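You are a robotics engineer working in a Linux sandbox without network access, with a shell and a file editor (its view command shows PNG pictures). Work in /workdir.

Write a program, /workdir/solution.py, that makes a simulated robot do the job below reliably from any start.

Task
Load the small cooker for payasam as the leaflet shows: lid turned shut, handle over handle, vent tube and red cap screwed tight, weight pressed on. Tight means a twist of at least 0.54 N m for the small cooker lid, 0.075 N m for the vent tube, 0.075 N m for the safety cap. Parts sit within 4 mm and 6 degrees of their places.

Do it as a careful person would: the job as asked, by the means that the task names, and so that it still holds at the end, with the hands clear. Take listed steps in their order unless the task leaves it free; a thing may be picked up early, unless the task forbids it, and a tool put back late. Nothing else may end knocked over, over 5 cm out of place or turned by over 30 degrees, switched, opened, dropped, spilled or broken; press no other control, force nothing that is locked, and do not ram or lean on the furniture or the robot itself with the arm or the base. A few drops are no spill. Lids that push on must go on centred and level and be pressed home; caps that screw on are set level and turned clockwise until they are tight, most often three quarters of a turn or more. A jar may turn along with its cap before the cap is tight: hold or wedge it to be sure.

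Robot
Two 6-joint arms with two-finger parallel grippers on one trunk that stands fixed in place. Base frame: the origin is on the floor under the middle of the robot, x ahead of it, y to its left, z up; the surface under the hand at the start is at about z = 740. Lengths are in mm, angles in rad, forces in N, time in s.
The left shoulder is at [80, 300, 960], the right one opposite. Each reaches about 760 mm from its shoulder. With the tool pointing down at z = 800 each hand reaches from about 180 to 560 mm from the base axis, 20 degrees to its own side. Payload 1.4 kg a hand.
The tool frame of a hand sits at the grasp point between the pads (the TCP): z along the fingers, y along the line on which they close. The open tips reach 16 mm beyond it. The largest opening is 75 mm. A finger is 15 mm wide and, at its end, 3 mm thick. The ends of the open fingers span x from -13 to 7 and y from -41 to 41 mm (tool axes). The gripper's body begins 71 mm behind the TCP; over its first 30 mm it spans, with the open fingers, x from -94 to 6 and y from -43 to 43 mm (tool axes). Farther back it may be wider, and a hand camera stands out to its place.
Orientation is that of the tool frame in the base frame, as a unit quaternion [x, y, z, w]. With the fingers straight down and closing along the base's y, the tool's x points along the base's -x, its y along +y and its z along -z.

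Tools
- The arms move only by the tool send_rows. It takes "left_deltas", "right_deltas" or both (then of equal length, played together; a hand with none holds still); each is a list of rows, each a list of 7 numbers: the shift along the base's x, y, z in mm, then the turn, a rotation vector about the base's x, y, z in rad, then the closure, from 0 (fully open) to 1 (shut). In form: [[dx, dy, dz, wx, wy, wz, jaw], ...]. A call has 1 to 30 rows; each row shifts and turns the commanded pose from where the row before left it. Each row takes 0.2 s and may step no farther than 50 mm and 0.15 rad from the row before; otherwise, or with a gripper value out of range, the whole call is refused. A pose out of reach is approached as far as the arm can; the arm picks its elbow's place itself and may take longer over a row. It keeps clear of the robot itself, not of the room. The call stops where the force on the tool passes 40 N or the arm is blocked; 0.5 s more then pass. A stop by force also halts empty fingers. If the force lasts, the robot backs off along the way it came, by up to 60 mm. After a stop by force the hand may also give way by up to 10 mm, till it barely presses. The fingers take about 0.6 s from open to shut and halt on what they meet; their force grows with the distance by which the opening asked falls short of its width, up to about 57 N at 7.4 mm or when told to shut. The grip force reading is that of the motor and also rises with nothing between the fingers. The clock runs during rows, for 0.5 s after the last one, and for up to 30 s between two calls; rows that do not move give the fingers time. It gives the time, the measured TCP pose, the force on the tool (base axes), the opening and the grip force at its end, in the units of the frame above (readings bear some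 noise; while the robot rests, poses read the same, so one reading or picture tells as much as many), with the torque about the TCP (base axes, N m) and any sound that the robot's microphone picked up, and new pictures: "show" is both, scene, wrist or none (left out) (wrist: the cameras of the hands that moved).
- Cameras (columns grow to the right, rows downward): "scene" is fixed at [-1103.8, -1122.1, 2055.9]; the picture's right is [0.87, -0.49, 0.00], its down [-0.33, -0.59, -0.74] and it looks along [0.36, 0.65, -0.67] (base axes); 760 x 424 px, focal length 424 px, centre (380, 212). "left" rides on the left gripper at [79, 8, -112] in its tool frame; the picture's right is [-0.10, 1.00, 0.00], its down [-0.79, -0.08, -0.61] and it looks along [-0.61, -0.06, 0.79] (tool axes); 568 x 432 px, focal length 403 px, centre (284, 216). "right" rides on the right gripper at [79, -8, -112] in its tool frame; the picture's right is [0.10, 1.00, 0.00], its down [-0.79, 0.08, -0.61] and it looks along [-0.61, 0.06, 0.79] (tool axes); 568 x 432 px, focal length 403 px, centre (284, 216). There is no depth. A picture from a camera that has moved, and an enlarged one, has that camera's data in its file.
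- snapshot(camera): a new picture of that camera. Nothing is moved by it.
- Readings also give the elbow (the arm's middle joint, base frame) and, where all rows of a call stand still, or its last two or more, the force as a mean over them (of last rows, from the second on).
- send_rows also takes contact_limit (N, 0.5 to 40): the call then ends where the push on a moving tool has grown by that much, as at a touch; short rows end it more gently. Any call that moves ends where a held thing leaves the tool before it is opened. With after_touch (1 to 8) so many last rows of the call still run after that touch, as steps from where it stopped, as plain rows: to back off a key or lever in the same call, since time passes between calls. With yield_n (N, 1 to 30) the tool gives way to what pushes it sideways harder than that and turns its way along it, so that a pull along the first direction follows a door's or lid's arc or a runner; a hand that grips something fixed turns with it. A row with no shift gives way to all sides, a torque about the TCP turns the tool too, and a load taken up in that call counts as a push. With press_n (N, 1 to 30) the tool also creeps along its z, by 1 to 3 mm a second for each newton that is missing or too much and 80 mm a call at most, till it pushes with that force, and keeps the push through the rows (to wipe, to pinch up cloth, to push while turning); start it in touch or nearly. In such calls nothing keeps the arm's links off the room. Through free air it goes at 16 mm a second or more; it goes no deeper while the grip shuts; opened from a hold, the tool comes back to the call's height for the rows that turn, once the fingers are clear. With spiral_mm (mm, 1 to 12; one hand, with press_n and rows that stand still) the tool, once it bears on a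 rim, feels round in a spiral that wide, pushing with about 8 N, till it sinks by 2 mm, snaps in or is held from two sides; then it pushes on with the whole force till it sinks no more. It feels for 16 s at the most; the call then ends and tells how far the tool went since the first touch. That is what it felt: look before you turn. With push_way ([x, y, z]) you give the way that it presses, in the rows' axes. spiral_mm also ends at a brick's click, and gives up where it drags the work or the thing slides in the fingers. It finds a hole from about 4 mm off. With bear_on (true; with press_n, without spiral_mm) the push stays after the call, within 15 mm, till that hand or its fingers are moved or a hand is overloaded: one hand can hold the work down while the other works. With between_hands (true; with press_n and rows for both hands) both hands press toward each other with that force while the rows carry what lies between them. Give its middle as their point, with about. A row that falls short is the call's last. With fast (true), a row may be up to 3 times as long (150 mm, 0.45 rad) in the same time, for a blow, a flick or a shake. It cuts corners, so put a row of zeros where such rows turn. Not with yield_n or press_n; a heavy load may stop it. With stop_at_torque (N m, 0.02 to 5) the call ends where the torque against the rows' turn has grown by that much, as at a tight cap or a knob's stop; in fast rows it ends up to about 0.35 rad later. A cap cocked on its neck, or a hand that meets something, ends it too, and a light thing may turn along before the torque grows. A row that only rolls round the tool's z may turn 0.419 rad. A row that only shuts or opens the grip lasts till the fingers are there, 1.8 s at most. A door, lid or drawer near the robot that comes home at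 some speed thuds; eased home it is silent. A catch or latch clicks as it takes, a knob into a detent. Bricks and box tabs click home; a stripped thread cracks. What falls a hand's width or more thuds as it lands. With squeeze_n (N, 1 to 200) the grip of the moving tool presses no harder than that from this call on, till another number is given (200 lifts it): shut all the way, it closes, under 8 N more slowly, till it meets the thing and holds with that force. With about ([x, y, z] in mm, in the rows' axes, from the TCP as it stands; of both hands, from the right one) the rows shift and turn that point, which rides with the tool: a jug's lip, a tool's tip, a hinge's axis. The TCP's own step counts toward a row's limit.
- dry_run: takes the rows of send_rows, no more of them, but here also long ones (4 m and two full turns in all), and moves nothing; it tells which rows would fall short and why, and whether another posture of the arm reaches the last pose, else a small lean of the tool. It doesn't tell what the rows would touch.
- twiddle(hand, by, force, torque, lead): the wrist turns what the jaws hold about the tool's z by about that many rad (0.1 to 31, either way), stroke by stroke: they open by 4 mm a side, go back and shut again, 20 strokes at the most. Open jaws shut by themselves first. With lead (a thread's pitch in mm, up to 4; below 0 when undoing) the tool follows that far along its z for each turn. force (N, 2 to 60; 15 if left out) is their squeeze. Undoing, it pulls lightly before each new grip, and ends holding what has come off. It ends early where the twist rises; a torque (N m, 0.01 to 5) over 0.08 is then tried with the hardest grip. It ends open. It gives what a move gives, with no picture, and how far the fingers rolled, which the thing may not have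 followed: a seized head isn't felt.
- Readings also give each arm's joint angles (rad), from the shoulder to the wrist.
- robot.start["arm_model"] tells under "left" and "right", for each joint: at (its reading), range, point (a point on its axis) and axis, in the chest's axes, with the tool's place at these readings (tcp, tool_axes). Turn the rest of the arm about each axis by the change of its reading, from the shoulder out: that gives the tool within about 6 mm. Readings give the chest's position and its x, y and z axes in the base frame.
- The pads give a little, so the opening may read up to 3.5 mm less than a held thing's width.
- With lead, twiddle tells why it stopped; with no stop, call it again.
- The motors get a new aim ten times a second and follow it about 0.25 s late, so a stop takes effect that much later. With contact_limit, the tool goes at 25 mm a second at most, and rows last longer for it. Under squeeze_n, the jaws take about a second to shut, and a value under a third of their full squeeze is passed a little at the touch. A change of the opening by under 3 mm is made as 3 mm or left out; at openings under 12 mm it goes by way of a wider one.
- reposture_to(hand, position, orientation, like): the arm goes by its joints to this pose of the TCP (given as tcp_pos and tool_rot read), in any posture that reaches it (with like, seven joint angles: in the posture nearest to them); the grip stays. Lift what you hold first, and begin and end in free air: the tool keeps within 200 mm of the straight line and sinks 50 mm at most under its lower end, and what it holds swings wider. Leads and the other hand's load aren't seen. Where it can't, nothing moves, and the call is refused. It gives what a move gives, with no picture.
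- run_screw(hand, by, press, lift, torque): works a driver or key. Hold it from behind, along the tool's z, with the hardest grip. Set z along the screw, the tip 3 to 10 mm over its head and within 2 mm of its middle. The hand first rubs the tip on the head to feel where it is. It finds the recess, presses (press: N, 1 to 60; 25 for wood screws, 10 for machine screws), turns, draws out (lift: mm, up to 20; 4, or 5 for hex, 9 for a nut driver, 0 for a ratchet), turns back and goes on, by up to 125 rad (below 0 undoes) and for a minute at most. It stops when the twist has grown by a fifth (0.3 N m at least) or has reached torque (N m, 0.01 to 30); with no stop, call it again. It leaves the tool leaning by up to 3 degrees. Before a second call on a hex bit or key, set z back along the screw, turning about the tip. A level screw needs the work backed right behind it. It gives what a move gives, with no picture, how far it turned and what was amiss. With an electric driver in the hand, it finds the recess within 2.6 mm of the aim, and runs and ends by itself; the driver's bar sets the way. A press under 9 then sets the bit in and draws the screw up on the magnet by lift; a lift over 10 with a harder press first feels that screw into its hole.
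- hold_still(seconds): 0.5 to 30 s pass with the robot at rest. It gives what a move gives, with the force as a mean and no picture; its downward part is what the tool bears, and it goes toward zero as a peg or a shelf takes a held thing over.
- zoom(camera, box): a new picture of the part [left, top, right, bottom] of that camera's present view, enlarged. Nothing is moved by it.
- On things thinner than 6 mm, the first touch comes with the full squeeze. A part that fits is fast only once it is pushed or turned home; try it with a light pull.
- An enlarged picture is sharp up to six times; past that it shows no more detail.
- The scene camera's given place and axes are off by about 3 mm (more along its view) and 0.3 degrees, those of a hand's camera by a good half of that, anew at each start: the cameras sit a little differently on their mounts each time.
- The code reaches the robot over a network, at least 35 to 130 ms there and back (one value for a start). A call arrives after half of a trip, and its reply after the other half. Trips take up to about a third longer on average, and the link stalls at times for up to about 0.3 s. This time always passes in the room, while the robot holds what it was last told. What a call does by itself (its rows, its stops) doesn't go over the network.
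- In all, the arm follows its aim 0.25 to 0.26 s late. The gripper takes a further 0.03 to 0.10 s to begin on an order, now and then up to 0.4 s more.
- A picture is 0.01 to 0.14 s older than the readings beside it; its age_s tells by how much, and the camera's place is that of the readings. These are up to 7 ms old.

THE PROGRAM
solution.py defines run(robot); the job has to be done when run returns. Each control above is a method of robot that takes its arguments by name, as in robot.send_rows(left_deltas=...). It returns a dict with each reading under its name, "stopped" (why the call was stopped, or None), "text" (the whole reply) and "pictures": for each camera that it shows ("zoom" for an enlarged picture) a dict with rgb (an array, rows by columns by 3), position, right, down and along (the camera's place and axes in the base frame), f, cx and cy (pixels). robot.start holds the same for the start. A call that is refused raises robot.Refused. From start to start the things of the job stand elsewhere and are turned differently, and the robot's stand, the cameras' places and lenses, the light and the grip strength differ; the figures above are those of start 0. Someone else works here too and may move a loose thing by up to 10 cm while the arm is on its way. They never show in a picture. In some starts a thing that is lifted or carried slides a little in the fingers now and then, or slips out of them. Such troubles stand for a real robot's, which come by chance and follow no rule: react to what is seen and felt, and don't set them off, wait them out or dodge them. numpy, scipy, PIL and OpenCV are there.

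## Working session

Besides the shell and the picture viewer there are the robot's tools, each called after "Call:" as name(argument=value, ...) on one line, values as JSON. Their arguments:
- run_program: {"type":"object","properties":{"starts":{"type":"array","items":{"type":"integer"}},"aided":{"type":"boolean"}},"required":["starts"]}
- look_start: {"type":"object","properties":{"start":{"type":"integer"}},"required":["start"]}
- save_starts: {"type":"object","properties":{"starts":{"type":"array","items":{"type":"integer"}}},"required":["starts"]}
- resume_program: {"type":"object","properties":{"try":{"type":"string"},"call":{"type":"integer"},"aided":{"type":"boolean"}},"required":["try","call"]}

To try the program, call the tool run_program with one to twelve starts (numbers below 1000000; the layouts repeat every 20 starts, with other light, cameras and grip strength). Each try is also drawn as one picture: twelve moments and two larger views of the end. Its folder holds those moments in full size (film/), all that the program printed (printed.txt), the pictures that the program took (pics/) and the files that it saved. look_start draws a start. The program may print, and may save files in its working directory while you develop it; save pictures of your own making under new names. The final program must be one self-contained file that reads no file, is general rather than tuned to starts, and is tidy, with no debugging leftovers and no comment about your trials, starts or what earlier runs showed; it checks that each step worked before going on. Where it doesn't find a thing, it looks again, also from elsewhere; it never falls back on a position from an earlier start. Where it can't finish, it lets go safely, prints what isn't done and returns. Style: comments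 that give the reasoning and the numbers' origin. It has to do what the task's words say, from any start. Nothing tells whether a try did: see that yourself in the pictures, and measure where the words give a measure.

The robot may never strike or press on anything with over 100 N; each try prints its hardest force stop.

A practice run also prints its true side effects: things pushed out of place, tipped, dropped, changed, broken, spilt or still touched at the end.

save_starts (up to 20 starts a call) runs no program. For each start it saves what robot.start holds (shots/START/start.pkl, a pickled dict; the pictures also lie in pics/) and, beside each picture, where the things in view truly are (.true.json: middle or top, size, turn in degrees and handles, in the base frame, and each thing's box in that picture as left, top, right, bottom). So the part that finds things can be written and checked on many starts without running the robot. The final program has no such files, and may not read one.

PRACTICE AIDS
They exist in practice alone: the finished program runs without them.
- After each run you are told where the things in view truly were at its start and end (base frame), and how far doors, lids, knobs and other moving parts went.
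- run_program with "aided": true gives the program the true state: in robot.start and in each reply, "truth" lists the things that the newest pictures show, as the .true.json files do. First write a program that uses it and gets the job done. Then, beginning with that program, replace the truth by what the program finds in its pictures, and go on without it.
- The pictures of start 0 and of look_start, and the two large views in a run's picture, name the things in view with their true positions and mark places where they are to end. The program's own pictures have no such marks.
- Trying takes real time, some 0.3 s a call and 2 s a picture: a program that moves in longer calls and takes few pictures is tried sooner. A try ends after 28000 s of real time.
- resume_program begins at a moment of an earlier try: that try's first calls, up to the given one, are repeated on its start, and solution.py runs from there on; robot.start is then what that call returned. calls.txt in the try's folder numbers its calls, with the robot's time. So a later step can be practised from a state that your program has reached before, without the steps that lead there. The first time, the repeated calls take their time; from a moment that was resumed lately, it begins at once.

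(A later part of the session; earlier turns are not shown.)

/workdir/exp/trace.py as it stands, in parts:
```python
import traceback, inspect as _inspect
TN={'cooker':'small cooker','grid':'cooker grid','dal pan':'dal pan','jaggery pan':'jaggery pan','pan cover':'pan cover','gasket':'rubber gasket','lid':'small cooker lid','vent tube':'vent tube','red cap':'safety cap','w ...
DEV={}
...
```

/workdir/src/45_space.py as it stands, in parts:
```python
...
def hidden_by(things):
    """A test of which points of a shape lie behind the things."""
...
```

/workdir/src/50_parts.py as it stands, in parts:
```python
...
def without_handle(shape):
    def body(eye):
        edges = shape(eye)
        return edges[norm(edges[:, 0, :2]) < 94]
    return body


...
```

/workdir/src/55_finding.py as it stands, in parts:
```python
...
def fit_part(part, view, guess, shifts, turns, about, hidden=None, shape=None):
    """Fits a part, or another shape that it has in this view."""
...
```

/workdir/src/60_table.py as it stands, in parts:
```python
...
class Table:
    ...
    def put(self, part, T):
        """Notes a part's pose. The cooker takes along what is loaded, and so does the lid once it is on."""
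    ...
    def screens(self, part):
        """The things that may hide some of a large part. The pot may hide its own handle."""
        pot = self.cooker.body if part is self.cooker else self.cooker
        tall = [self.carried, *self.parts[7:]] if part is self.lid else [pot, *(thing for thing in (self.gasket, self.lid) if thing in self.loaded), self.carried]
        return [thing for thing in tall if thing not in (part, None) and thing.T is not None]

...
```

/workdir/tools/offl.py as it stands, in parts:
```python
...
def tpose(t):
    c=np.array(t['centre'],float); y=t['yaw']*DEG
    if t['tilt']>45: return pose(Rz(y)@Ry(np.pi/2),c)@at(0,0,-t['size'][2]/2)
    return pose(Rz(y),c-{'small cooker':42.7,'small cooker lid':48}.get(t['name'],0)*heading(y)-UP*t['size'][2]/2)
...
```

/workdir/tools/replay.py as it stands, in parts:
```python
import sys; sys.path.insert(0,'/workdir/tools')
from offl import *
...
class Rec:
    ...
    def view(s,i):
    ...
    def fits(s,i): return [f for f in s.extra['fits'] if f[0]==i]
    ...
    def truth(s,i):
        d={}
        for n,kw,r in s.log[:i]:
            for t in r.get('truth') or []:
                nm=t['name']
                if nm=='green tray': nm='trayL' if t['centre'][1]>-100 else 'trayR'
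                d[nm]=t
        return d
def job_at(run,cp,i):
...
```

```bash
cd /workdir && cat > /tmp/f.py <<'EOF'
import sys; sys.path.insert(0,'/workdir/tools')
from replay import *
np.set_printoptions(precision=1,suppress=True)
for c in (394,419,495):
    R,J=job_at('052_start139','gasket',c); t=J.table; v=R.view(c); C=t.cooker
    g=R.fits(c)[0][3]; t.put(C,g); tr=R.truth(c); TC=tpose(tr['small cooker'])
    print(c,'guess-true',g[:3,3]-TC[:3,3], [(p.name,(p.place-C.place).round(1)) for p in (t.cover,t.gasket)])
    hid=hidden_by(t.screens(C))
    a=fit_part(C,v,g,(6,6,3),(0,0,0),C.middle,hid,without_handle(C.shape))
    for nm,gg,sp in (('guess',g,6),('chain',a.T,3),('wide',g,10)):
        b=fit_part(C,v,gg,(sp,sp,3),(0,0,0),C.middle,hid,without_handle(t.covered_shape))
        print('  ',nm,f's{b.support:.2f} n{b.count}',b.place-TC[:3,3],'| plain',f's{a.support:.2f} n{a.count}',a.place-TC[:3,3])
EOF
python3 /tmp/f.py
```

```text
394 guess-true [ 3.4 -2.4  0. ] [('pan cover', array([ 0.6, -0.8, 76.5])), ('gasket', array([  2.5,   0.6, 116. ]))]
   guess s0.25 n107 [-0.1  1.9  6.2] | plain s0.41 n29 [-2.8 -1.5 -3. ]
   chain s0.25 n107 [-0.1  2.   6.3] | plain s0.41 n29 [-2.8 -1.5 -3. ]
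   wide s0.24 n104 [-0.   2.1  6.3] | plain s0.41 n29 [-2.8 -1.5 -3. ]
419 guess-true [ 5.  -3.6  0. ] [('pan cover', array([ 0.6, -0.8, 76.5])), ('gasket', array([  2.5,   0.6, 116. ]))]
   guess s0.35 n143 [-1.9  1.7  2.7] | plain s0.65 n65 [-6.8 -5.9  0.3]
   chain s0.35 n143 [-1.8  1.7  2.8] | plain s0.65 n65 [-6.8 -5.9  0.3]
   wide s0.36 n150 [-1.4  2.1  3.1] | plain s0.65 n65 [-6.8 -5.9  0.3]
495 guess-true [ 2.2 -5.   0. ] [('pan cover', array([ 0.6, -0.8, 76.5])), ('gasket', array([  2.5,   0.5, 116. ]))]
   guess s0.36 n142 [-3.2 -0.6  2.2] | plain s0.64 n61 [-7.  -7.6  0.5]
   chain s0.39 n156 [-3.1 -0.5  2.3] | plain s0.64 n61 [-7.  -7.6  0.5]
   wide s0.37 n146 [-3.3 -0.6  2.3] | plain s0.64 n61 [-7.  -7.6  0.5]
```

```bash
cd /workdir && wc -l src/*.py && cat mk.sh && cat src/70_handling.py
```

```text
   132 src/10_geom.py
   215 src/20_arm.py
   254 src/30_vision.py
   106 src/40_calib.py
   191 src/45_space.py
   149 src/50_parts.py
   239 src/55_finding.py
   256 src/60_table.py
   364 src/70_handling.py
   613 src/80_steps.py
    33 src/90_run.py
  2552 total
#!/bin/bash
cd /workdir; cat src/*.py exp/logger.py exp/trace.py "$@" > solution.py; python3 -m py_compile solution.py


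# ---------------------------------------------------------------- grasps

HOVER = 45.0       # from this far above a grasp the camera sees the part and the fingers touch nothing
FINGERTIP = 16.4
EMPTY = 0.4        # empty fingers shut to 0.0; the thinnest wall reads 0.8 or more


class Grasp:
    """A way to hold a part: the tool's pose G in the part's frame, and the width that the fingers close on.

    The hand may come askew by a turn about the place it grips; closing, it brings the part round.
    Where there is little to hold, it first aims deeper by press, so that the fingertips surely touch down.
    """

    def __init__(self, G, width, spare=21.0, squeeze=200, cost=0.0, skew=(0, 0, 0), press=0):
        self.G, self.width, self.opening, self.squeeze, self.cost = G, width, width + spare, squeeze, cost
        self.approach, self.press = turned(G, skew, apply(G, UP * 12)), press


def tilted(tilt, point, beyond):
    """The tool, tilted about its closing axis (degrees), with its fingertips that far beyond a point."""
    return pose(Ry(-tilt * DEG) @ DOWN, point) @ at(0.5, 0, beyond - FINGERTIP)


def pinches(radius, top, depth, width, tilts):
    """Grasps on a round wall from either side, with the fingers' lowest corner depth below its top."""
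    grasps = []
    for tilt, side in zip(*grid_of(tilts, (1, -1))):
        R = Ry(-tilt * DEG) @ DOWN
        finger = hand_balls(width)[:, :3] @ R.T
        x, _, z = finger[finger[:, 2].argmin()]
        grasps.append(Grasp(pose(R, (3 - x, side * radius, top - depth - z)), width, cost=tilt / 200))
    return grasps


def handle_grasps(places, height):
    """Grasps across a handle. Those with the camera facing the pot come first."""
    return [Grasp(pose(Rz(turn), (x, 0, height)) @ tilted(tilt, (0, 0, 0), 5.5), 30.0, cost=abs(tilt) / 100 + 0.2 * (turn == 0))
            for x, turn, tilt in zip(*grid_of(places, (0, np.pi), (-30, -15, 0, 10, 20, 30, 42)))]


def stud_grasps():
    """Grasps on the lid's middle stud, which is 22 mm from its centre of mass. From its handle the lid would swing down."""
    return [Grasp(pose(Rz(turn), UP * (BOSS_TOP + 7)) @ tilted(tilt, (0.05 * tilt, 0, 0), 6 - 0.08 * tilt), 7.8, 10,
                  cost=tilt / 60 + 0.2 * abs(np.cos(turn)), press=3)
            for turn, tilt in zip(*grid_of(np.arange(0, 360, 15) * DEG, (0, 12, 24, 35)))]


def top_grasps(part, tilts=(0, 10, 20, 30), spare=16):
    """Grasps on a small part from above, with the fingertips 2.5 mm over its underside."""
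    return [Grasp(tilted(tilt, (0, 0, 8.5), 6 - 0.05 * tilt), 2 * part.radius, spare, 20, tilt / 60) for tilt in tilts]


def side_grasps(part, height):
    """Grasps on a lying small part: across it at a height along its axis, or on its two ends."""
    grasps = []
    for beyond, skew in zip(*grid_of((7.4, 4.0, 1.5), (0, 15, -15, 28, -28))):
        options = dict(spare=14 + 0.5 * abs(skew), squeeze=25, cost=abs(skew) / 40 + ((7.4 - beyond) / 8) ** 2)
        grasps += [Grasp(tilted(angle * side, (0, 0, height), beyond), 2 * part.radius, skew=(skew * DEG, 0, 0), **options)
                   for angle, side in zip(*grid_of(np.arange(45, 136, 7.5), (1, -1)))]
        for side in (1, -1):
            G = pose(Rx(side * np.pi / 2), UP * part.height / 2) @ tilted(0, (0, 0, 0), beyond)
            grasps.append(Grasp(G, part.height, skew=(0, skew * DEG, 0), **options))
    return grasps


def fingertips(way):
    """Tool poses, and their costs, at which the shut fingers stand on the origin and just reach it along way."""
    yaw, tilt, lean = grid_of(np.arange(0, 360, 15), (0, 10, 18, 26), (-16, -8, 0, 8, 16))
    R = Rz(yaw * DEG) @ Ry(-tilt * DEG) @ DOWN @ Rx(lean * DEG)
    points = hand_balls(0)[:, :3] @ R.swapaxes(1, 2)
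    lowest = points[..., 2].min(1, keepdims=True)
    points = np.where(points[..., 2:] < lowest[..., None] + 7, points, np.nan)
    aside = np.cross(UP, way)
    foot = np.nanmax(points @ way, 1, keepdims=True) * way + np.nanmean(points @ aside, 1, keepdims=True) * aside + lowest * UP
    return pose(R, -foot), (tilt + np.abs(lean)) / 200


class Plan:
    """Which hand takes a part with which grasp, and the tool's poses at the pick and at the place."""

    def __init__(self, part, hand, grasp, pick, place, good):
        self.part, self.hand, self.grasp, self.pick, self.place, self.good = part, hand, grasp, pick, place, good
        self.G = grasp.G  # how the part really hangs in the fingers, once that has been seen

    @property
    def load(self):
        return apply(inv(self.G), self.part.corners)


def best_descent(hand, poses, rise, things, opening, need=0.5, ample=8.0, costs=0.0):
    """The best of the tool poses to come straight down to from rise above, and how good it is."""
    good = np.full(len(poses), -np.inf)
    sensible = (poses[:, 2, 2] < -0.6) & (np.abs(poses[:, 2, 1]) < 0.45)
    if sensible.any():
        ways = np.stack([raised(poses[sensible], height) for height in np.linspace(0, rise, 2 + int(rise / 60))], 1)
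        good[sensible] = merit(hand, ways, things, need, ample, opening=opening)
    good = good - costs
    return poses[good.argmax()], good.max()


def lower(hand, goal):
    """Comes down gently on goal unless something is in the way, and gives how far from it the tool ends.

    It goes in stages, each of which corrects the one before while the joints keep their sense of turning.
    Their friction can hold the tool up, or pass for a touch of 10 N, so a stage that fails gets a firmer try.
    """
    for height, step in (22, 8), (10, 4), (4, 3), (0, 2):
        stage = raised(goal, height)
        if hand.tool[2, 3] > stage[2, 3] + 3 or height == 0:
            if all(hand.move(stage, step, contact_limit=limit) or hand.tool[2, 3] > stage[2, 3] + 4 for limit in (10, 18)):
                break
    return norm(gap(hand.tool, goal)[0])


# ---------------------------------------------------------------- picking and placing

class Handler:
    """Takes parts up and sets them down."""

    def __init__(self, table):
        self.table, self.rig = table, table.rig
        self.held = None       # the plan whose part is in the hand
        self.failed = []       # tool poses at which a grasp has failed

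    def plan(self, part, grasps, targets, rise=HOVER, need=0.5, riders=()):
        """The best plan to take a part to one of its target poses, or None.

        targets(hand, grasp) gives a stack of poses for the part and their costs; without it the part
        stays where it is. The hand comes down from rise above and keeps need mm off all other things.
        """
        things, picks, best = self.table.things(part, *riders), [], None
        own = [thing.body for thing in (part, *riders)] if part.handled else []
        for hand in self.rig.hands:
            for grasp in grasps:
                poses = part.T @ (at()[None] if part.handled else SPIN) @ grasp.approach
                costs = grasp.cost + sum(0.5 * (np.abs((poses - T)[:, :3] * [20, 20, 20, 1]).max((1, 2)) < 8) for T in self.failed)
                if part.small:  # the fingers have to close level with the table
                    costs = costs + 4 * np.abs(poses[:, 2, 1])
                descent = (HOVER, things + own, grasp.opening, 0.5) if targets else (rise, things, grasp.opening, need)
                picks.append((*best_descent(hand, poses, *descent, 4 if part.small else 8, costs), hand, grasp))
        for pick, good, hand, grasp in sorted(picks, key=lambda option: -option[1]):
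            if good == -np.inf or (best and good + 2 <= best.good):
                break
            if not targets:
                return Plan(part, hand, grasp, pick, pick, good)
            poses, costs = targets(hand, grasp)
            place, also = best_descent(hand, poses @ grasp.G, rise, things, grasp.width + 8, need, need + 10, costs)
            if good + 2 * also > (best.good if best else -np.inf):
                best = Plan(part, hand, grasp, pick, place, good + 2 * also)
        return best

    def reach_for(self, plan):
        """Goes to the grasp and closes the fingers. It comes down only when two looks in a row agree."""
        hand, part = plan.hand, plan.part
        self.table.park(self.rig.other(hand))
        hand.open_to(plan.grasp.opening)
        self.failed.append(plan.pick)
        self.table.go(hand, raised(plan.pick, HOVER))
        relative, last = inv(part.T) @ plan.pick, None
        for _ in range(4):
            if not self.table.measure(part, hand.look(), 6.0 if last is None else 3.0):
                break
            plan.pick = part.T @ relative
            if last is not None and norm(plan.pick[:3, 3] - last) < 2.0:
                self.close_on(plan)
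                self.failed.pop()
                return
            last = plan.pick[:3, 3]
            hand.move(raised(plan.pick, 24), 10)
            hand.settle(raised(plan.pick, 24), 1.0, 2)
        raise Trouble(f"the {part.name} is not where it was")

    def close_on(self, plan):
        hand, part, grasp = plan.hand, plan.part, plan.grasp
        if lower(hand, plan.pick) > 4:
            raise Trouble(f"the fingers met something beside the {part.name}")
        if grasp.press:
            hand.sink(grasp.press)
        if not max(EMPTY, grasp.width - 5) < hand.grip(grasp.squeeze) < grasp.width + 4:
            raise Trouble(f"the fingers did not close on the {part.name} as they should")

    def lift(self, plan, height):
        """Lifts the part that the fingers have closed on."""
        self.held, self.table.carried = plan, plan.part
        self.table.unload(plan.part)
        plan.hand.move(raised(plan.pick, height), 8)
        self.check_grip()
        if not plan.part.small:
            self.regard(plan.hand.look())

    def fetch(self, plan):
        self.reach_for(plan)
        self.lift(plan, HOVER)

    def check_grip(self):
        if self.held.hand.width < max(EMPTY, self.held.grasp.width - 6):
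            raise Trouble(f"the {self.held.part.name} slipped out of the fingers")

    def regard(self, view):
        """Notes how the held part hangs: it droops from a pinch, and may have slid."""
        plan, part, tips, fits = self.held, self.held.part, apply(view.tool, UP * 12), []
        for shift, turn in ((1.5, 3), (4, 7)) if part.small else ((3, 5), (1.5, 6), (7, 12)):
            turns = (turn, turn, 0.6 * turn * (not part.small))
            fits.append(fit_part(part, view, view.tool @ inv(plan.G), [shift] * 3, turns, tips, hidden_by([self.table.cooker])))
            if borne_out(fits[-1], 0.65):
                break
        found = max(fits, key=lambda found: found.support)
        if not borne_out(found):
            raise Trouble(f"the {part.name} does not hang in the fingers as it should")
        part.T, plan.G = found.T, inv(found.T) @ view.tool

    def carry(self, hand, goal):
        """Takes a hand, with the part that it may hold, to a tool pose. A pan has to stay level on the way."""
        if self.held is None:
            return self.table.go(hand, goal)
        part = self.held.part
        self.table.go(hand, goal, [part], self.held.load, self.held.G[2, :3] if part.face in ("yellow", "brown") else None)
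        self.check_grip()

    def peek(self, hand, near):
        """Measures the cooker from a posture like the tool pose near, so that the arm errs alike in both.

        Right over the cooker the camera would look past it. So the hand stands back and aside
        until the cooker shows beside the fingers and their load. Under 0.4 of its rim is too little to go by.
        """
        table, cooker, load = self.table, self.table.cooker, self.held.load if self.held else None
        view = View(hand, hand.whole)  # only its geometry is used
        free = view.free.copy()
        if self.held:
            ahead = load[apply(inv(hand.mount), load)[:, 2] > 20]
            cv2.fillPoly(free, [cv2.convexHull(np.round(view.project(apply(view.tool, ahead))).astype(np.int32))], 0)
        back, side, up, yaw = grid_of(np.arange(0, 201, 40.0), np.arange(-150, 151, 50.0), (0, 45, 90), np.arange(-60, 61, 20) * DEG)
        facing = bearing(near[:3, :3] @ hand.mount[:3, 2])
        poses = pose(Rz(yaw) @ near[:3, :3], near[:3, 3] + np.stack([-back, side, up], 1) @ Rz(facing).T)
        rim = apply(cooker.T, ring(87, COOKER_RIM, 12)[:, 0])
        share = sample(free, view.project(apply(view.tool @ inv(poses), rim))).mean(1)
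        change = np.abs(hand.joints_for(poses) - hand.joints_for(near))[:, :5].sum(1)
        good = np.interp(share, (0, 0.4, 0.8), (-3.2, 1.2, 2.4)) - 0.4 * change - norm(poses[:, :3, 3] - near[:3, 3]) / 500
        if self.held:  # should the part slip, it is to fall well within the table's edge
            good -= np.clip(2 - inside(table.top, (poses @ inv(self.held.G))[:, :3, 3]) / 45, 0, 3)
        best = np.argsort(-good)[:200]
        good = good[best] + 0.5 * merit(hand, poses[best, None], table.things(table.carried), 12, 25, load=load)
        if good.max() == -np.inf:
            raise Trouble("the hand finds no place to look at the cooker from")
        self.carry(hand, poses[best[good.argmax()]])
        view = hand.look()
        if self.held:
            self.regard(view)
        if not table.measure(cooker, view, aslant=True):
            raise Trouble("the cooker is not where it was")

    def set_down(self, goal, slack=8.5):
        """Lowers the held part to a tool pose and lets go."""
        hand, part, grasp = self.held.hand, self.held.part, self.held.grasp
        short = lower(hand, raised(goal, -1.0))
        self.check_grip()
        if short > slack:
            raise Trouble(f"the {part.name} met something on its way down")
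        self.release(goal @ inv(grasp.G))

    def release(self, T):
        """Lets go of the held part, which then stands at the pose T."""
        hand, part = self.held.hand, self.held.part
        hand.open_to(hand.width + (16 if part.small or part.handled else 6))
        part.T, self.held, self.table.carried = T, None, None

    def rise(self, hand, height=HOVER):
        """Draws the fingers straight up, slowly at first."""
        heights = np.array([4, 8, 12, 16, *np.linspace(27, height, int(height / 15)), height])
        hand.follow(hand.within_reach(raised(hand.tool, heights[:, None])))

    def free_spot(self, hand, part):
        """A level place with room round it that the hand can reach, and how good it is, in mm.

        It lies as nearly as may be 370 mm from the shoulder that is nearest to the cooker: there that arm is most agile.
        """
        table, places = self.table, MAP[::5, ::5].reshape(-1, 3)
        places = places[(np.abs(table.off_trays(places)) > part.radius + 20) & (inside(table.top, places) > part.radius + 30)]
        places = places + UP * table.floor(places)[:, None]
        others = table.things(part, *table.furniture) + FIXTURES[1:]
        room = np.min([distance(thing.solids, thing.T, places + UP * z) for thing in others for z in (10, 95)], 0) - part.radius
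        own = SHOULDER[hand.side]
        away = places - (own if part.handled else min(SHOULDER.values(), key=lambda point: norm(point - table.cooker.place)))
        good = (np.minimum(room, 110) - 1000 * (room < 15) - np.abs(norm(away[:, :2]) - 370) - 0.1 * np.abs(away[:, 1])
                - 3 * np.maximum(norm((places - own)[:, :2]) - 500, 0))
        return places[good.argmax()], good.max()

    def shift(self, plan):
        """Carries out a plan that ends on the table."""
        if plan is None:
            raise Trouble("no hand can take the part where it lies")
        part = plan.part
        self.fetch(plan)
        self.carry(plan.hand, raised(plan.place, HOVER))
        self.set_down(plan.place)
        if part.small and part.T[2, 2] > 0.9:
            part.T = pose(p=[*part.place[:2], self.table.floor(part.place)])
        self.rise(plan.hand)

    def bring_closer(self, part, grasps, yaw=None):
        """Sets a part that lies awkwardly down again at a better place, turned toward yaw if that is given."""
        targets, others = {}, self.table.things(part, *self.table.furniture) + FIXTURES[1:]
        for hand in self.rig.hands:
            spot, good = self.free_spot(hand, part)
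            poses = pose(p=spot) @ SPIN
            room = np.min([distance(thing.solids, thing.T, apply(poses, part.corners)).min(1) for thing in others], 0)
            turn = 0 if yaw is None else np.abs(wrap(bearing(poses[:, :3, 0]) - yaw))
            targets[hand] = poses, np.where(room > 10, 0.5 * turn + (110 - good) / 200, np.inf)
        self.shift(self.plan(part, grasps, lambda hand, grasp: targets[hand]))

    def stand_up(self, part, height):
        """Turns a lying part upright, or failing that lays it down so that it can be stood up next.

        The hand can tilt by some 45 degrees, once at the pick and once at the place. The part may be
        let go leaning by up to 20 degrees: it would topple only beyond 40.
        """
        spots = {hand: self.free_spot(hand, part)[0] for hand in self.rig.hands}
        leans = np.array([0, 7, 14, 20])

        def upright(hand, grasp):
            side = np.sign(grasp.G[0, 2])
            leaning = [turned(at(), [0, side * lean * DEG, 0], np.array([side * part.radius, 0, 0])) for lean in leans]
            return np.concatenate([pose(p=spots[hand]) @ SPIN @ T for T in leaning]), np.repeat(leans / 60, len(SPIN))

        grasps = side_grasps(part, height)
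        square = [grasp for grasp in grasps if grasp.width < part.height and grasp.cost < 0.6 and grasp.G[2, 2] < -0.3]
        plan = self.plan(part, square, upright, 30)
        if plan is None:
            now, spot = part.T, spots[min(self.rig.hands, key=lambda hand: norm(part.place - SHOULDER[hand.side]))]
            poses, costs = [], []
            for yaw in np.arange(0, 360, 40) * DEG:
                part.T = pose(Rz(yaw) @ Ry(np.pi / 2), spot + UP * part.radius) @ at(z=-part.height / 2)
                then = self.plan(part, square, upright, 30)
                poses.extend(part.T @ SPIN)
                costs.extend([-0.3 * then.good if then else 3.0] * len(SPIN))
            part.T, poses = now, np.array(poses)
            plan = self.plan(part, grasps, lambda hand, grasp: (poses, 1 + np.array(costs) + 4 * np.abs((poses @ grasp.G)[:, 2, 1])), 30)
        self.shift(plan)

    def let_go(self):
        """After trouble: puts back what is still held, and takes the hands up and away."""
        plan = self.held
        if plan and plan.hand.width > EMPTY:
            self.clear_off(plan.hand)
            self.carry(plan.hand, raised(plan.pick, HOVER))
            self.set_down(plan.pick, slack=HOVER)
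            plan.part.T = plan.pick @ inv(plan.grasp.G)
        elif plan:  # it has fallen, and is first sought beneath the hand
            was, now = plan.pick @ inv(plan.grasp.G), plan.hand.tool @ inv(plan.G)
            plan.part.T = pose(Rz(bearing(now[:3, 1]) - bearing(was[:3, 1])) @ was[:3, :3], [*now[:2, 3], was[2, 3]])
        self.held = self.table.carried = None
        for hand in self.rig.hands:
            if hand.jaw == 1:
                hand.open_to(hand.width + 8)
            self.clear_off(hand)

    def clear_off(self, hand):
        """Lifts a hand straight up until it is free of everything."""
        way = np.array([hand.tool, *hand.within_reach(raised(hand.tool, np.arange(8, 180, 8.0)[:, None]))])
        free = clearance(hand, way, self.table.things(self.table.carried), load=self.held.load if self.held else None) > 20
        hand.follow(way[1:free.argmax() + 1 if free.any() else None])
```

```bash
cd /workdir && cat src/60_table.py src/90_run.py
```

```text
# ---------------------------------------------------------------- what is on the table

# Tool places (mm), headings and tilts (degrees) from which a hand sees its half of the table.
# They use every wrist joint over a wide range, which the calibration needs.
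OUTLOOKS = {"left": [(300, 300, 1000, 0, 0), (240, 460, 1040, -90, 30), (280, 380, 1000, -45, -15), (400, 160, 1000, -75, -15),
                     (260, 170, 1000, 80, 20), (240, 220, 1000, 30, -15), (480, 340, 1000, 30, -15), (240, 420, 1000, -30, -15)],
            "right": [(300, -330, 1000, 0, 0), (260, -300, 1000, 75, 10), (240, -420, 1000, 30, -15), (360, -540, 1000, -75, -15),
                      (280, -340, 1000, -60, -15), (240, -200, 1000, -90, 30), (240, -220, 1000, -30, -15), (480, -260, 1000, -15, -15)]}
# The rims are given 2 mm more than they measure, for what the trays' places may be off.
TRAY_SOLIDS = [Box((-150, 150), (-210, 210), (0, 4)),
               *(Box((x - 5, x + 5), (-210, 210), (0, 12)) for x in (-147, 147)),
               *(Box((-150, 150), (y - 5, y + 5), (0, 12)) for y in (-207, 207))]


class Table:
    """What the robot knows of the things before it, and how it looks at them and moves among them."""

    def __init__(self, rig):
        self.rig = rig
        self.parts = make_parts()
        self.cooker, self.cover, self.gasket, self.lid = self.parts[0], *self.parts[4:7]
        self.loaded = []       # the parts that are in or on the cooker
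        self.carried = None    # the part that is in a hand
        self.trays, self.furniture, self.top, self.leaflet = [], [], None, None
        self.latest, self.shunned = [], []  # the camera's place at the last look, and at looks that were in vain

    def things(self, *without):
        return [thing for thing in (*self.furniture, self.leaflet, *self.parts)
                if thing is not None and thing.T is not None and thing not in without]

    def off_trays(self, places):
        """Signed distance of places from the nearer tray."""
        return np.min([outside_tray(places, tray) for tray in self.trays], 0)

    def floor(self, places):
        return np.where(self.off_trays(places) < 0, TRAY_FLOOR, TABLE)

    def put(self, part, T):
        """Notes a part's pose. The cooker takes along what is loaded, and so does the lid once it is on."""
        group = [self.cooker, *self.loaded]
        if part.T is not None and part in group and part in (self.cooker, self.lid):
            change = T @ inv(part.T)
            for member in group:
                member.T = change @ member.T
        part.T = T

    def unload(self, part):
        self.loaded = [other for other in self.loaded if other is not part]

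    # ------------------------------------------------------------ moving

    def go(self, hand, goal, without=(), load=None, upright=None):
        path = []
        for leg in route(hand, goal, self.things(*without), load, upright):
            path += [*leg, leg[-1]]  # a row at rest keeps the lagging arm from cutting the corner
        why = hand.follow(path)
        if why:
            raise Trouble(f"the {hand.side} hand was stopped on its way ({why})")

    def park(self, *hands):
        for hand in hands:
            if norm(gap(hand.tool, PARKED[hand.side])[0]) > 30:
                self.go(hand, PARKED[hand.side])

    def viewpoint(self, hand, target, reach, slant):
        """The tool pose that shows target from reach away and as nearly as may be at slant to the vertical, and how good it is."""
        azimuth, tilt = grid_of(bearing(target - SHOULDER[hand.side]) + np.arange(-105, 106, 15) * DEG, np.arange(-45, 31, 7.5) * DEG)
        R = Rz(azimuth) @ Ry(tilt) @ DOWN
        sight = hand.mount[:3, :3] @ unit([0, -0.23, 1])  # the middle of what the gripper leaves free
        T = pose(R, target - R @ (hand.mount[:3, 3] + reach * sight))
        good = (merit(hand, T[:, None], self.things(), 15, 30, opening=FULL_OPENING)
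                - 1.2 * np.abs(angle_between(R @ sight, -UP) - slant) - 0.1 * np.abs(hand.joints_for(T)[:, 5]))
        good -= sum(0.6 * np.exp(-(norm(target - R @ sight * reach - eye) / 50) ** 2) for eye in self.shunned)
        return T[good.argmax()], good.max()

    def look_at(self, target, reach, slant=0.0):
        """A view of target by the hand that gets the best one, or None if it is out of sight for both."""
        options = [(*self.viewpoint(hand, target, reach + more, slant), hand) for more in (0, 50) for hand in self.rig.hands]
        T, good, hand = max(options[:len(options) // 2], key=lambda option: option[1])
        if good == -np.inf:
            T, good, hand = max(options, key=lambda option: option[1])
        if good == -np.inf:
            return None
        self.park(self.rig.other(hand))
        hand.open_to(FULL_OPENING)
        self.go(hand, T)
        self.latest = [apply(T, hand.mount[:3, 3])]
        return hand.look()

    def shun(self):
        """Has later looks taken from elsewhere than the last one, where the light may be kinder."""
        self.shunned, self.latest = self.shunned + self.latest, []

    # ------------------------------------------------------------ looking

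    def overview(self):
        """Views from all outlooks. They lie above everything within reach."""
        self.park(*self.rig.hands)
        views = []
        for hand in self.rig.hands:
            hand.open_to(FULL_OPENING)
            for *place, azimuth, tilt in OUTLOOKS[hand.side]:
                hand.follow(by_joints(hand, hand.tool, pose(Rz(azimuth * DEG) @ Ry(tilt * DEG) @ DOWN, place)))
                views.append(hand.look())
            hand.follow(by_joints(hand, hand.tool, PARKED[hand.side]))
        return views

    def survey(self):
        """Calibrates both arms and finds what is on the table."""
        views = self.overview()
        trays = []
        for hand in self.rig.hands:
            own = [view for view in views if view.hand is hand]
            hand.mount = camera_mount(hand.side)
            calibrate_mount(hand, own[:4])
            for view in own:
                view.update()
            trays.append(rough_tray(own, hand.side))
        self.trays, miss = calibrate(self.rig, views, trays)
        if miss > 2.0:
            raise Trouble("the trays' outlines don't fit the pictures")
        self.furniture = [Thing("tray", TRAY_SOLIDS, pose(Rz(yaw), (x, y, TABLE))) for x, y, yaw in self.trays]
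        for part in self.parts:
            if not part.small:
                self.spot_large(part, views)
        self.top, self.leaflet = table_and_leaflet(views, [part for part in self.parts if part.T is not None], self.trays)
        self.spot_small(views)
        for part in self.parts:
            if part.T is None:
                self.locate(part)

    def spot_large(self, part, views, dropped=False):
        """Seeks a large part all over the views. Tells whether it was found.

        One that has been dropped may lean on another part, or on the cooker's rim.
        """
        on_cooker = part is self.lid and part in self.loaded
        hidden = hidden_by([] if on_cooker or part is self.cooker or self.cooker.T is None else [self.cooker.body])
        found = find_large(part, views, part.place[2] if on_cooker else TABLE if part is self.cooker else TRAY_FLOOR, False, hidden)
        if found:
            height = part.place[2] if on_cooker else self.floor(found.place)
            self.put(part, pose(Rz(bearing(found.T[:3, 0])), [*found.place[:2], height]))
        elif dropped and part is not self.cooker and not on_cooker:
            found = next(filter(None, (find_large(part, views, TRAY_FLOOR + height, True, hidden) for height in (12, 32, COOKER_RIM))), None)
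            part.T = found.T if found else part.T
        return found is not None

    def spot_small(self, views):
        """Takes a close look at each speck in the views until no small part is missing."""
        for red in (False, True):
            for place in specks(red, views, [part for part in self.parts if part.T is not None], self.top, self.leaflet):
                missing = [part for part in self.parts if part.small and part.T is None and (part.face == "red") == red]
                if missing and all(norm((part.middle - place)[:2]) > 25 for part in self.parts if part.T is not None):
                    self.identify(missing, place)

    def look_round(self):
        """Finds the cooker and all loose parts anew, since any of them may have been moved."""
        views = self.overview()
        self.spot_large(self.outermost(self.cooker), views)
        for part in self.parts[1:]:
            if part.small and part not in self.loaded:
                part.T = None
            elif part not in self.loaded:
                self.spot_large(part, views)
        self.spot_small(views)

    def identify(self, candidates, place):
        """Looks closely at a place and notes which of the small parts is there, if any."""
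        view = self.look_at(place, 190)
        if view is None:
            return False
        view = view.hand.zoom(place, 42)
        fits = {part: find_small(part, view, place, self.floor(place)) for part in candidates}
        part = max(fits, key=lambda part: fits[part].support if fits[part] else 0)
        if fits[part]:
            part.T = resting(part, fits[part].T, view.eye, self.floor(fits[part].place))
        else:
            self.shun()
        return fits[part] is not None

    def outermost(self, part):
        """Once the lid is on, the cooker is told by it."""
        return self.lid if part is self.cooker and self.lid in self.loaded else part

    def screens(self, part):
        """The things that may hide some of a large part. The pot may hide its own handle."""
        pot = self.cooker.body if part is self.cooker else self.cooker
        tall = [self.carried, *self.parts[7:]] if part is self.lid else [pot, *(thing for thing in (self.gasket, self.lid) if thing in self.loaded), self.carried]
        return [thing for thing in tall if thing not in (part, None) and thing.T is not None]

    def covered_shape(self, eye):
        """What shows of the cooker and in it when the gasket hides its rim."""
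        seats = {part: apply(inv(self.cooker.T), part.place) for part in (self.cover, self.gasket) if part in self.loaded}
        return np.concatenate([lugs_shape(eye), *(part.shape(eye - seat) + [seat, np.zeros(3)] for part, seat in seats.items())])

    def fit_large(self, part, view, shifts, tilt, aslant):
        """The best fit of a large part that may lean by tilt. In a view that is aslant a handle is too vague to go by."""
        hidden, fits = hidden_by(self.screens(part)), []
        for shape in [part.shape, self.covered_shape] if part is self.cooker and self.cover in self.loaded else [part.shape]:
            if part.handled and not aslant:
                fits.append(fit_turned(shape, view, part.T, shifts, (tilt, tilt, 3), part.middle, hidden))
            else:
                fits.append(fit_part(part, view, part.T, shifts, (tilt, tilt, 0), part.middle, hidden, without_handle(shape)))
        return max(fits, key=lambda found: found.support * found.count)  # a shape that is mostly hidden may fit by chance

    def measure(self, part, view, spread=6.0, aslant=False):
        """Corrects the pose of a part that rests near where it is thought to be. Tells whether it is there."""
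        part = self.outermost(part)
        if part.small:
            lying = part.T[2, 2] < 0.9
            view = view.hand.zoom(part.middle, 22 + 1.5 * spread)
            found = fit_part(part, view, part.T, (spread, spread, 2), (2 * lying, 2 * lying, 6 * lying), part.middle)
        else:
            found = self.fit_large(part, view, (spread, spread, 3), 0, aslant)
            if part is not self.cooker and part not in self.loaded:
                # What has been dropped may rest askew on a tray's rim.
                askew = self.fit_large(part, view, (spread, spread, 5), 5, aslant)
                if borne_out(askew) and (askew.support > found.support + 0.15 or part.T[2, 2] < np.cos(2 * DEG)):
                    part.T = askew.T
                    return True
        if not borne_out(found, 0.22 if part.small else FOUND):  # the hand's shadow dims a small part's edges
            return False
        # The part's height is known from what it rests on, so what the fit finds amiss there is the arm's own error.
        error = apply(found.T @ inv(part.T), part.middle)[2] - part.middle[2]
        if found.support > 0.6:
            view.hand.correct_height(0.7 * error)
            view.update()
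        self.put(part, raised(found.T, -error))
        return True

    def look_over(self, part):
        """A view that takes in a whole large part, handle and all."""
        return self.look_at(apply(part.T, [35 * part.handled, 0, part.circles[0][1]]), 150 + 1.5 * part.radius)

    def locate(self, part):
        """Finds a part anew: first round the place where it was, then anywhere on the table. Gives a view of a large one."""
        if part.small:
            last, part.T = None if part.T is None else part.middle, None
            if last is not None and not self.identify([part], last):
                self.spot_small(list(filter(None, [self.look_at(last, 280)])))
            if part.T is None:
                self.spot_small(self.overview())
            if part.T is not None:
                return None
        else:
            part = self.outermost(part)
            for near in (True, True, False, False):
                view = part.T is not None and self.look_over(part)
                if view and self.measure(part, view):
                    return view
                self.shun()
                if not (near and view and self.spot_large(part, [view], True)) and not self.spot_large(part, self.overview(), True):
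                    break
        raise Trouble(f"the {part.name} is nowhere to be seen")


# ---------------------------------------------------------------- the run

def attempt(job, step, *arguments):
    """Does a step and tells whether it worked. After trouble it lets go and begins again, with a fresh look."""
    for count in range(8):
        try:
            if count:
                job.handler.let_go()
            if count in (2, 4) and job.table.top is not None:
                job.table.look_round()
            if count < 6:  # the last rounds only let go
                step(*arguments)
            return count < 6
        except (Trouble, job.rig.robot.Refused) as trouble:
            print(f"Trouble: {trouble}.")
            job.table.shun()
    return False


def run(robot):
    job = Job(robot)
    steps = [("find the parts", job.table.survey),
             *((f"put the {part.name} in place", job.load, part) for part in job.layers),
             ("turn the lid shut", job.close_lid),
             ("screw on the vent tube", job.screw_on, job.vent),
             ("screw on the red cap", job.screw_on, job.cap),
             ("press on the weight", job.press_on, job.weight),
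             ("take the hands clear", job.table.park, *job.rig.hands)]
    while steps and attempt(job, *steps[0][1:]):
        steps.pop(0)
    print("Not done: " + "; ".join(step[0] for step in steps) + "." if steps else "Done.")
```

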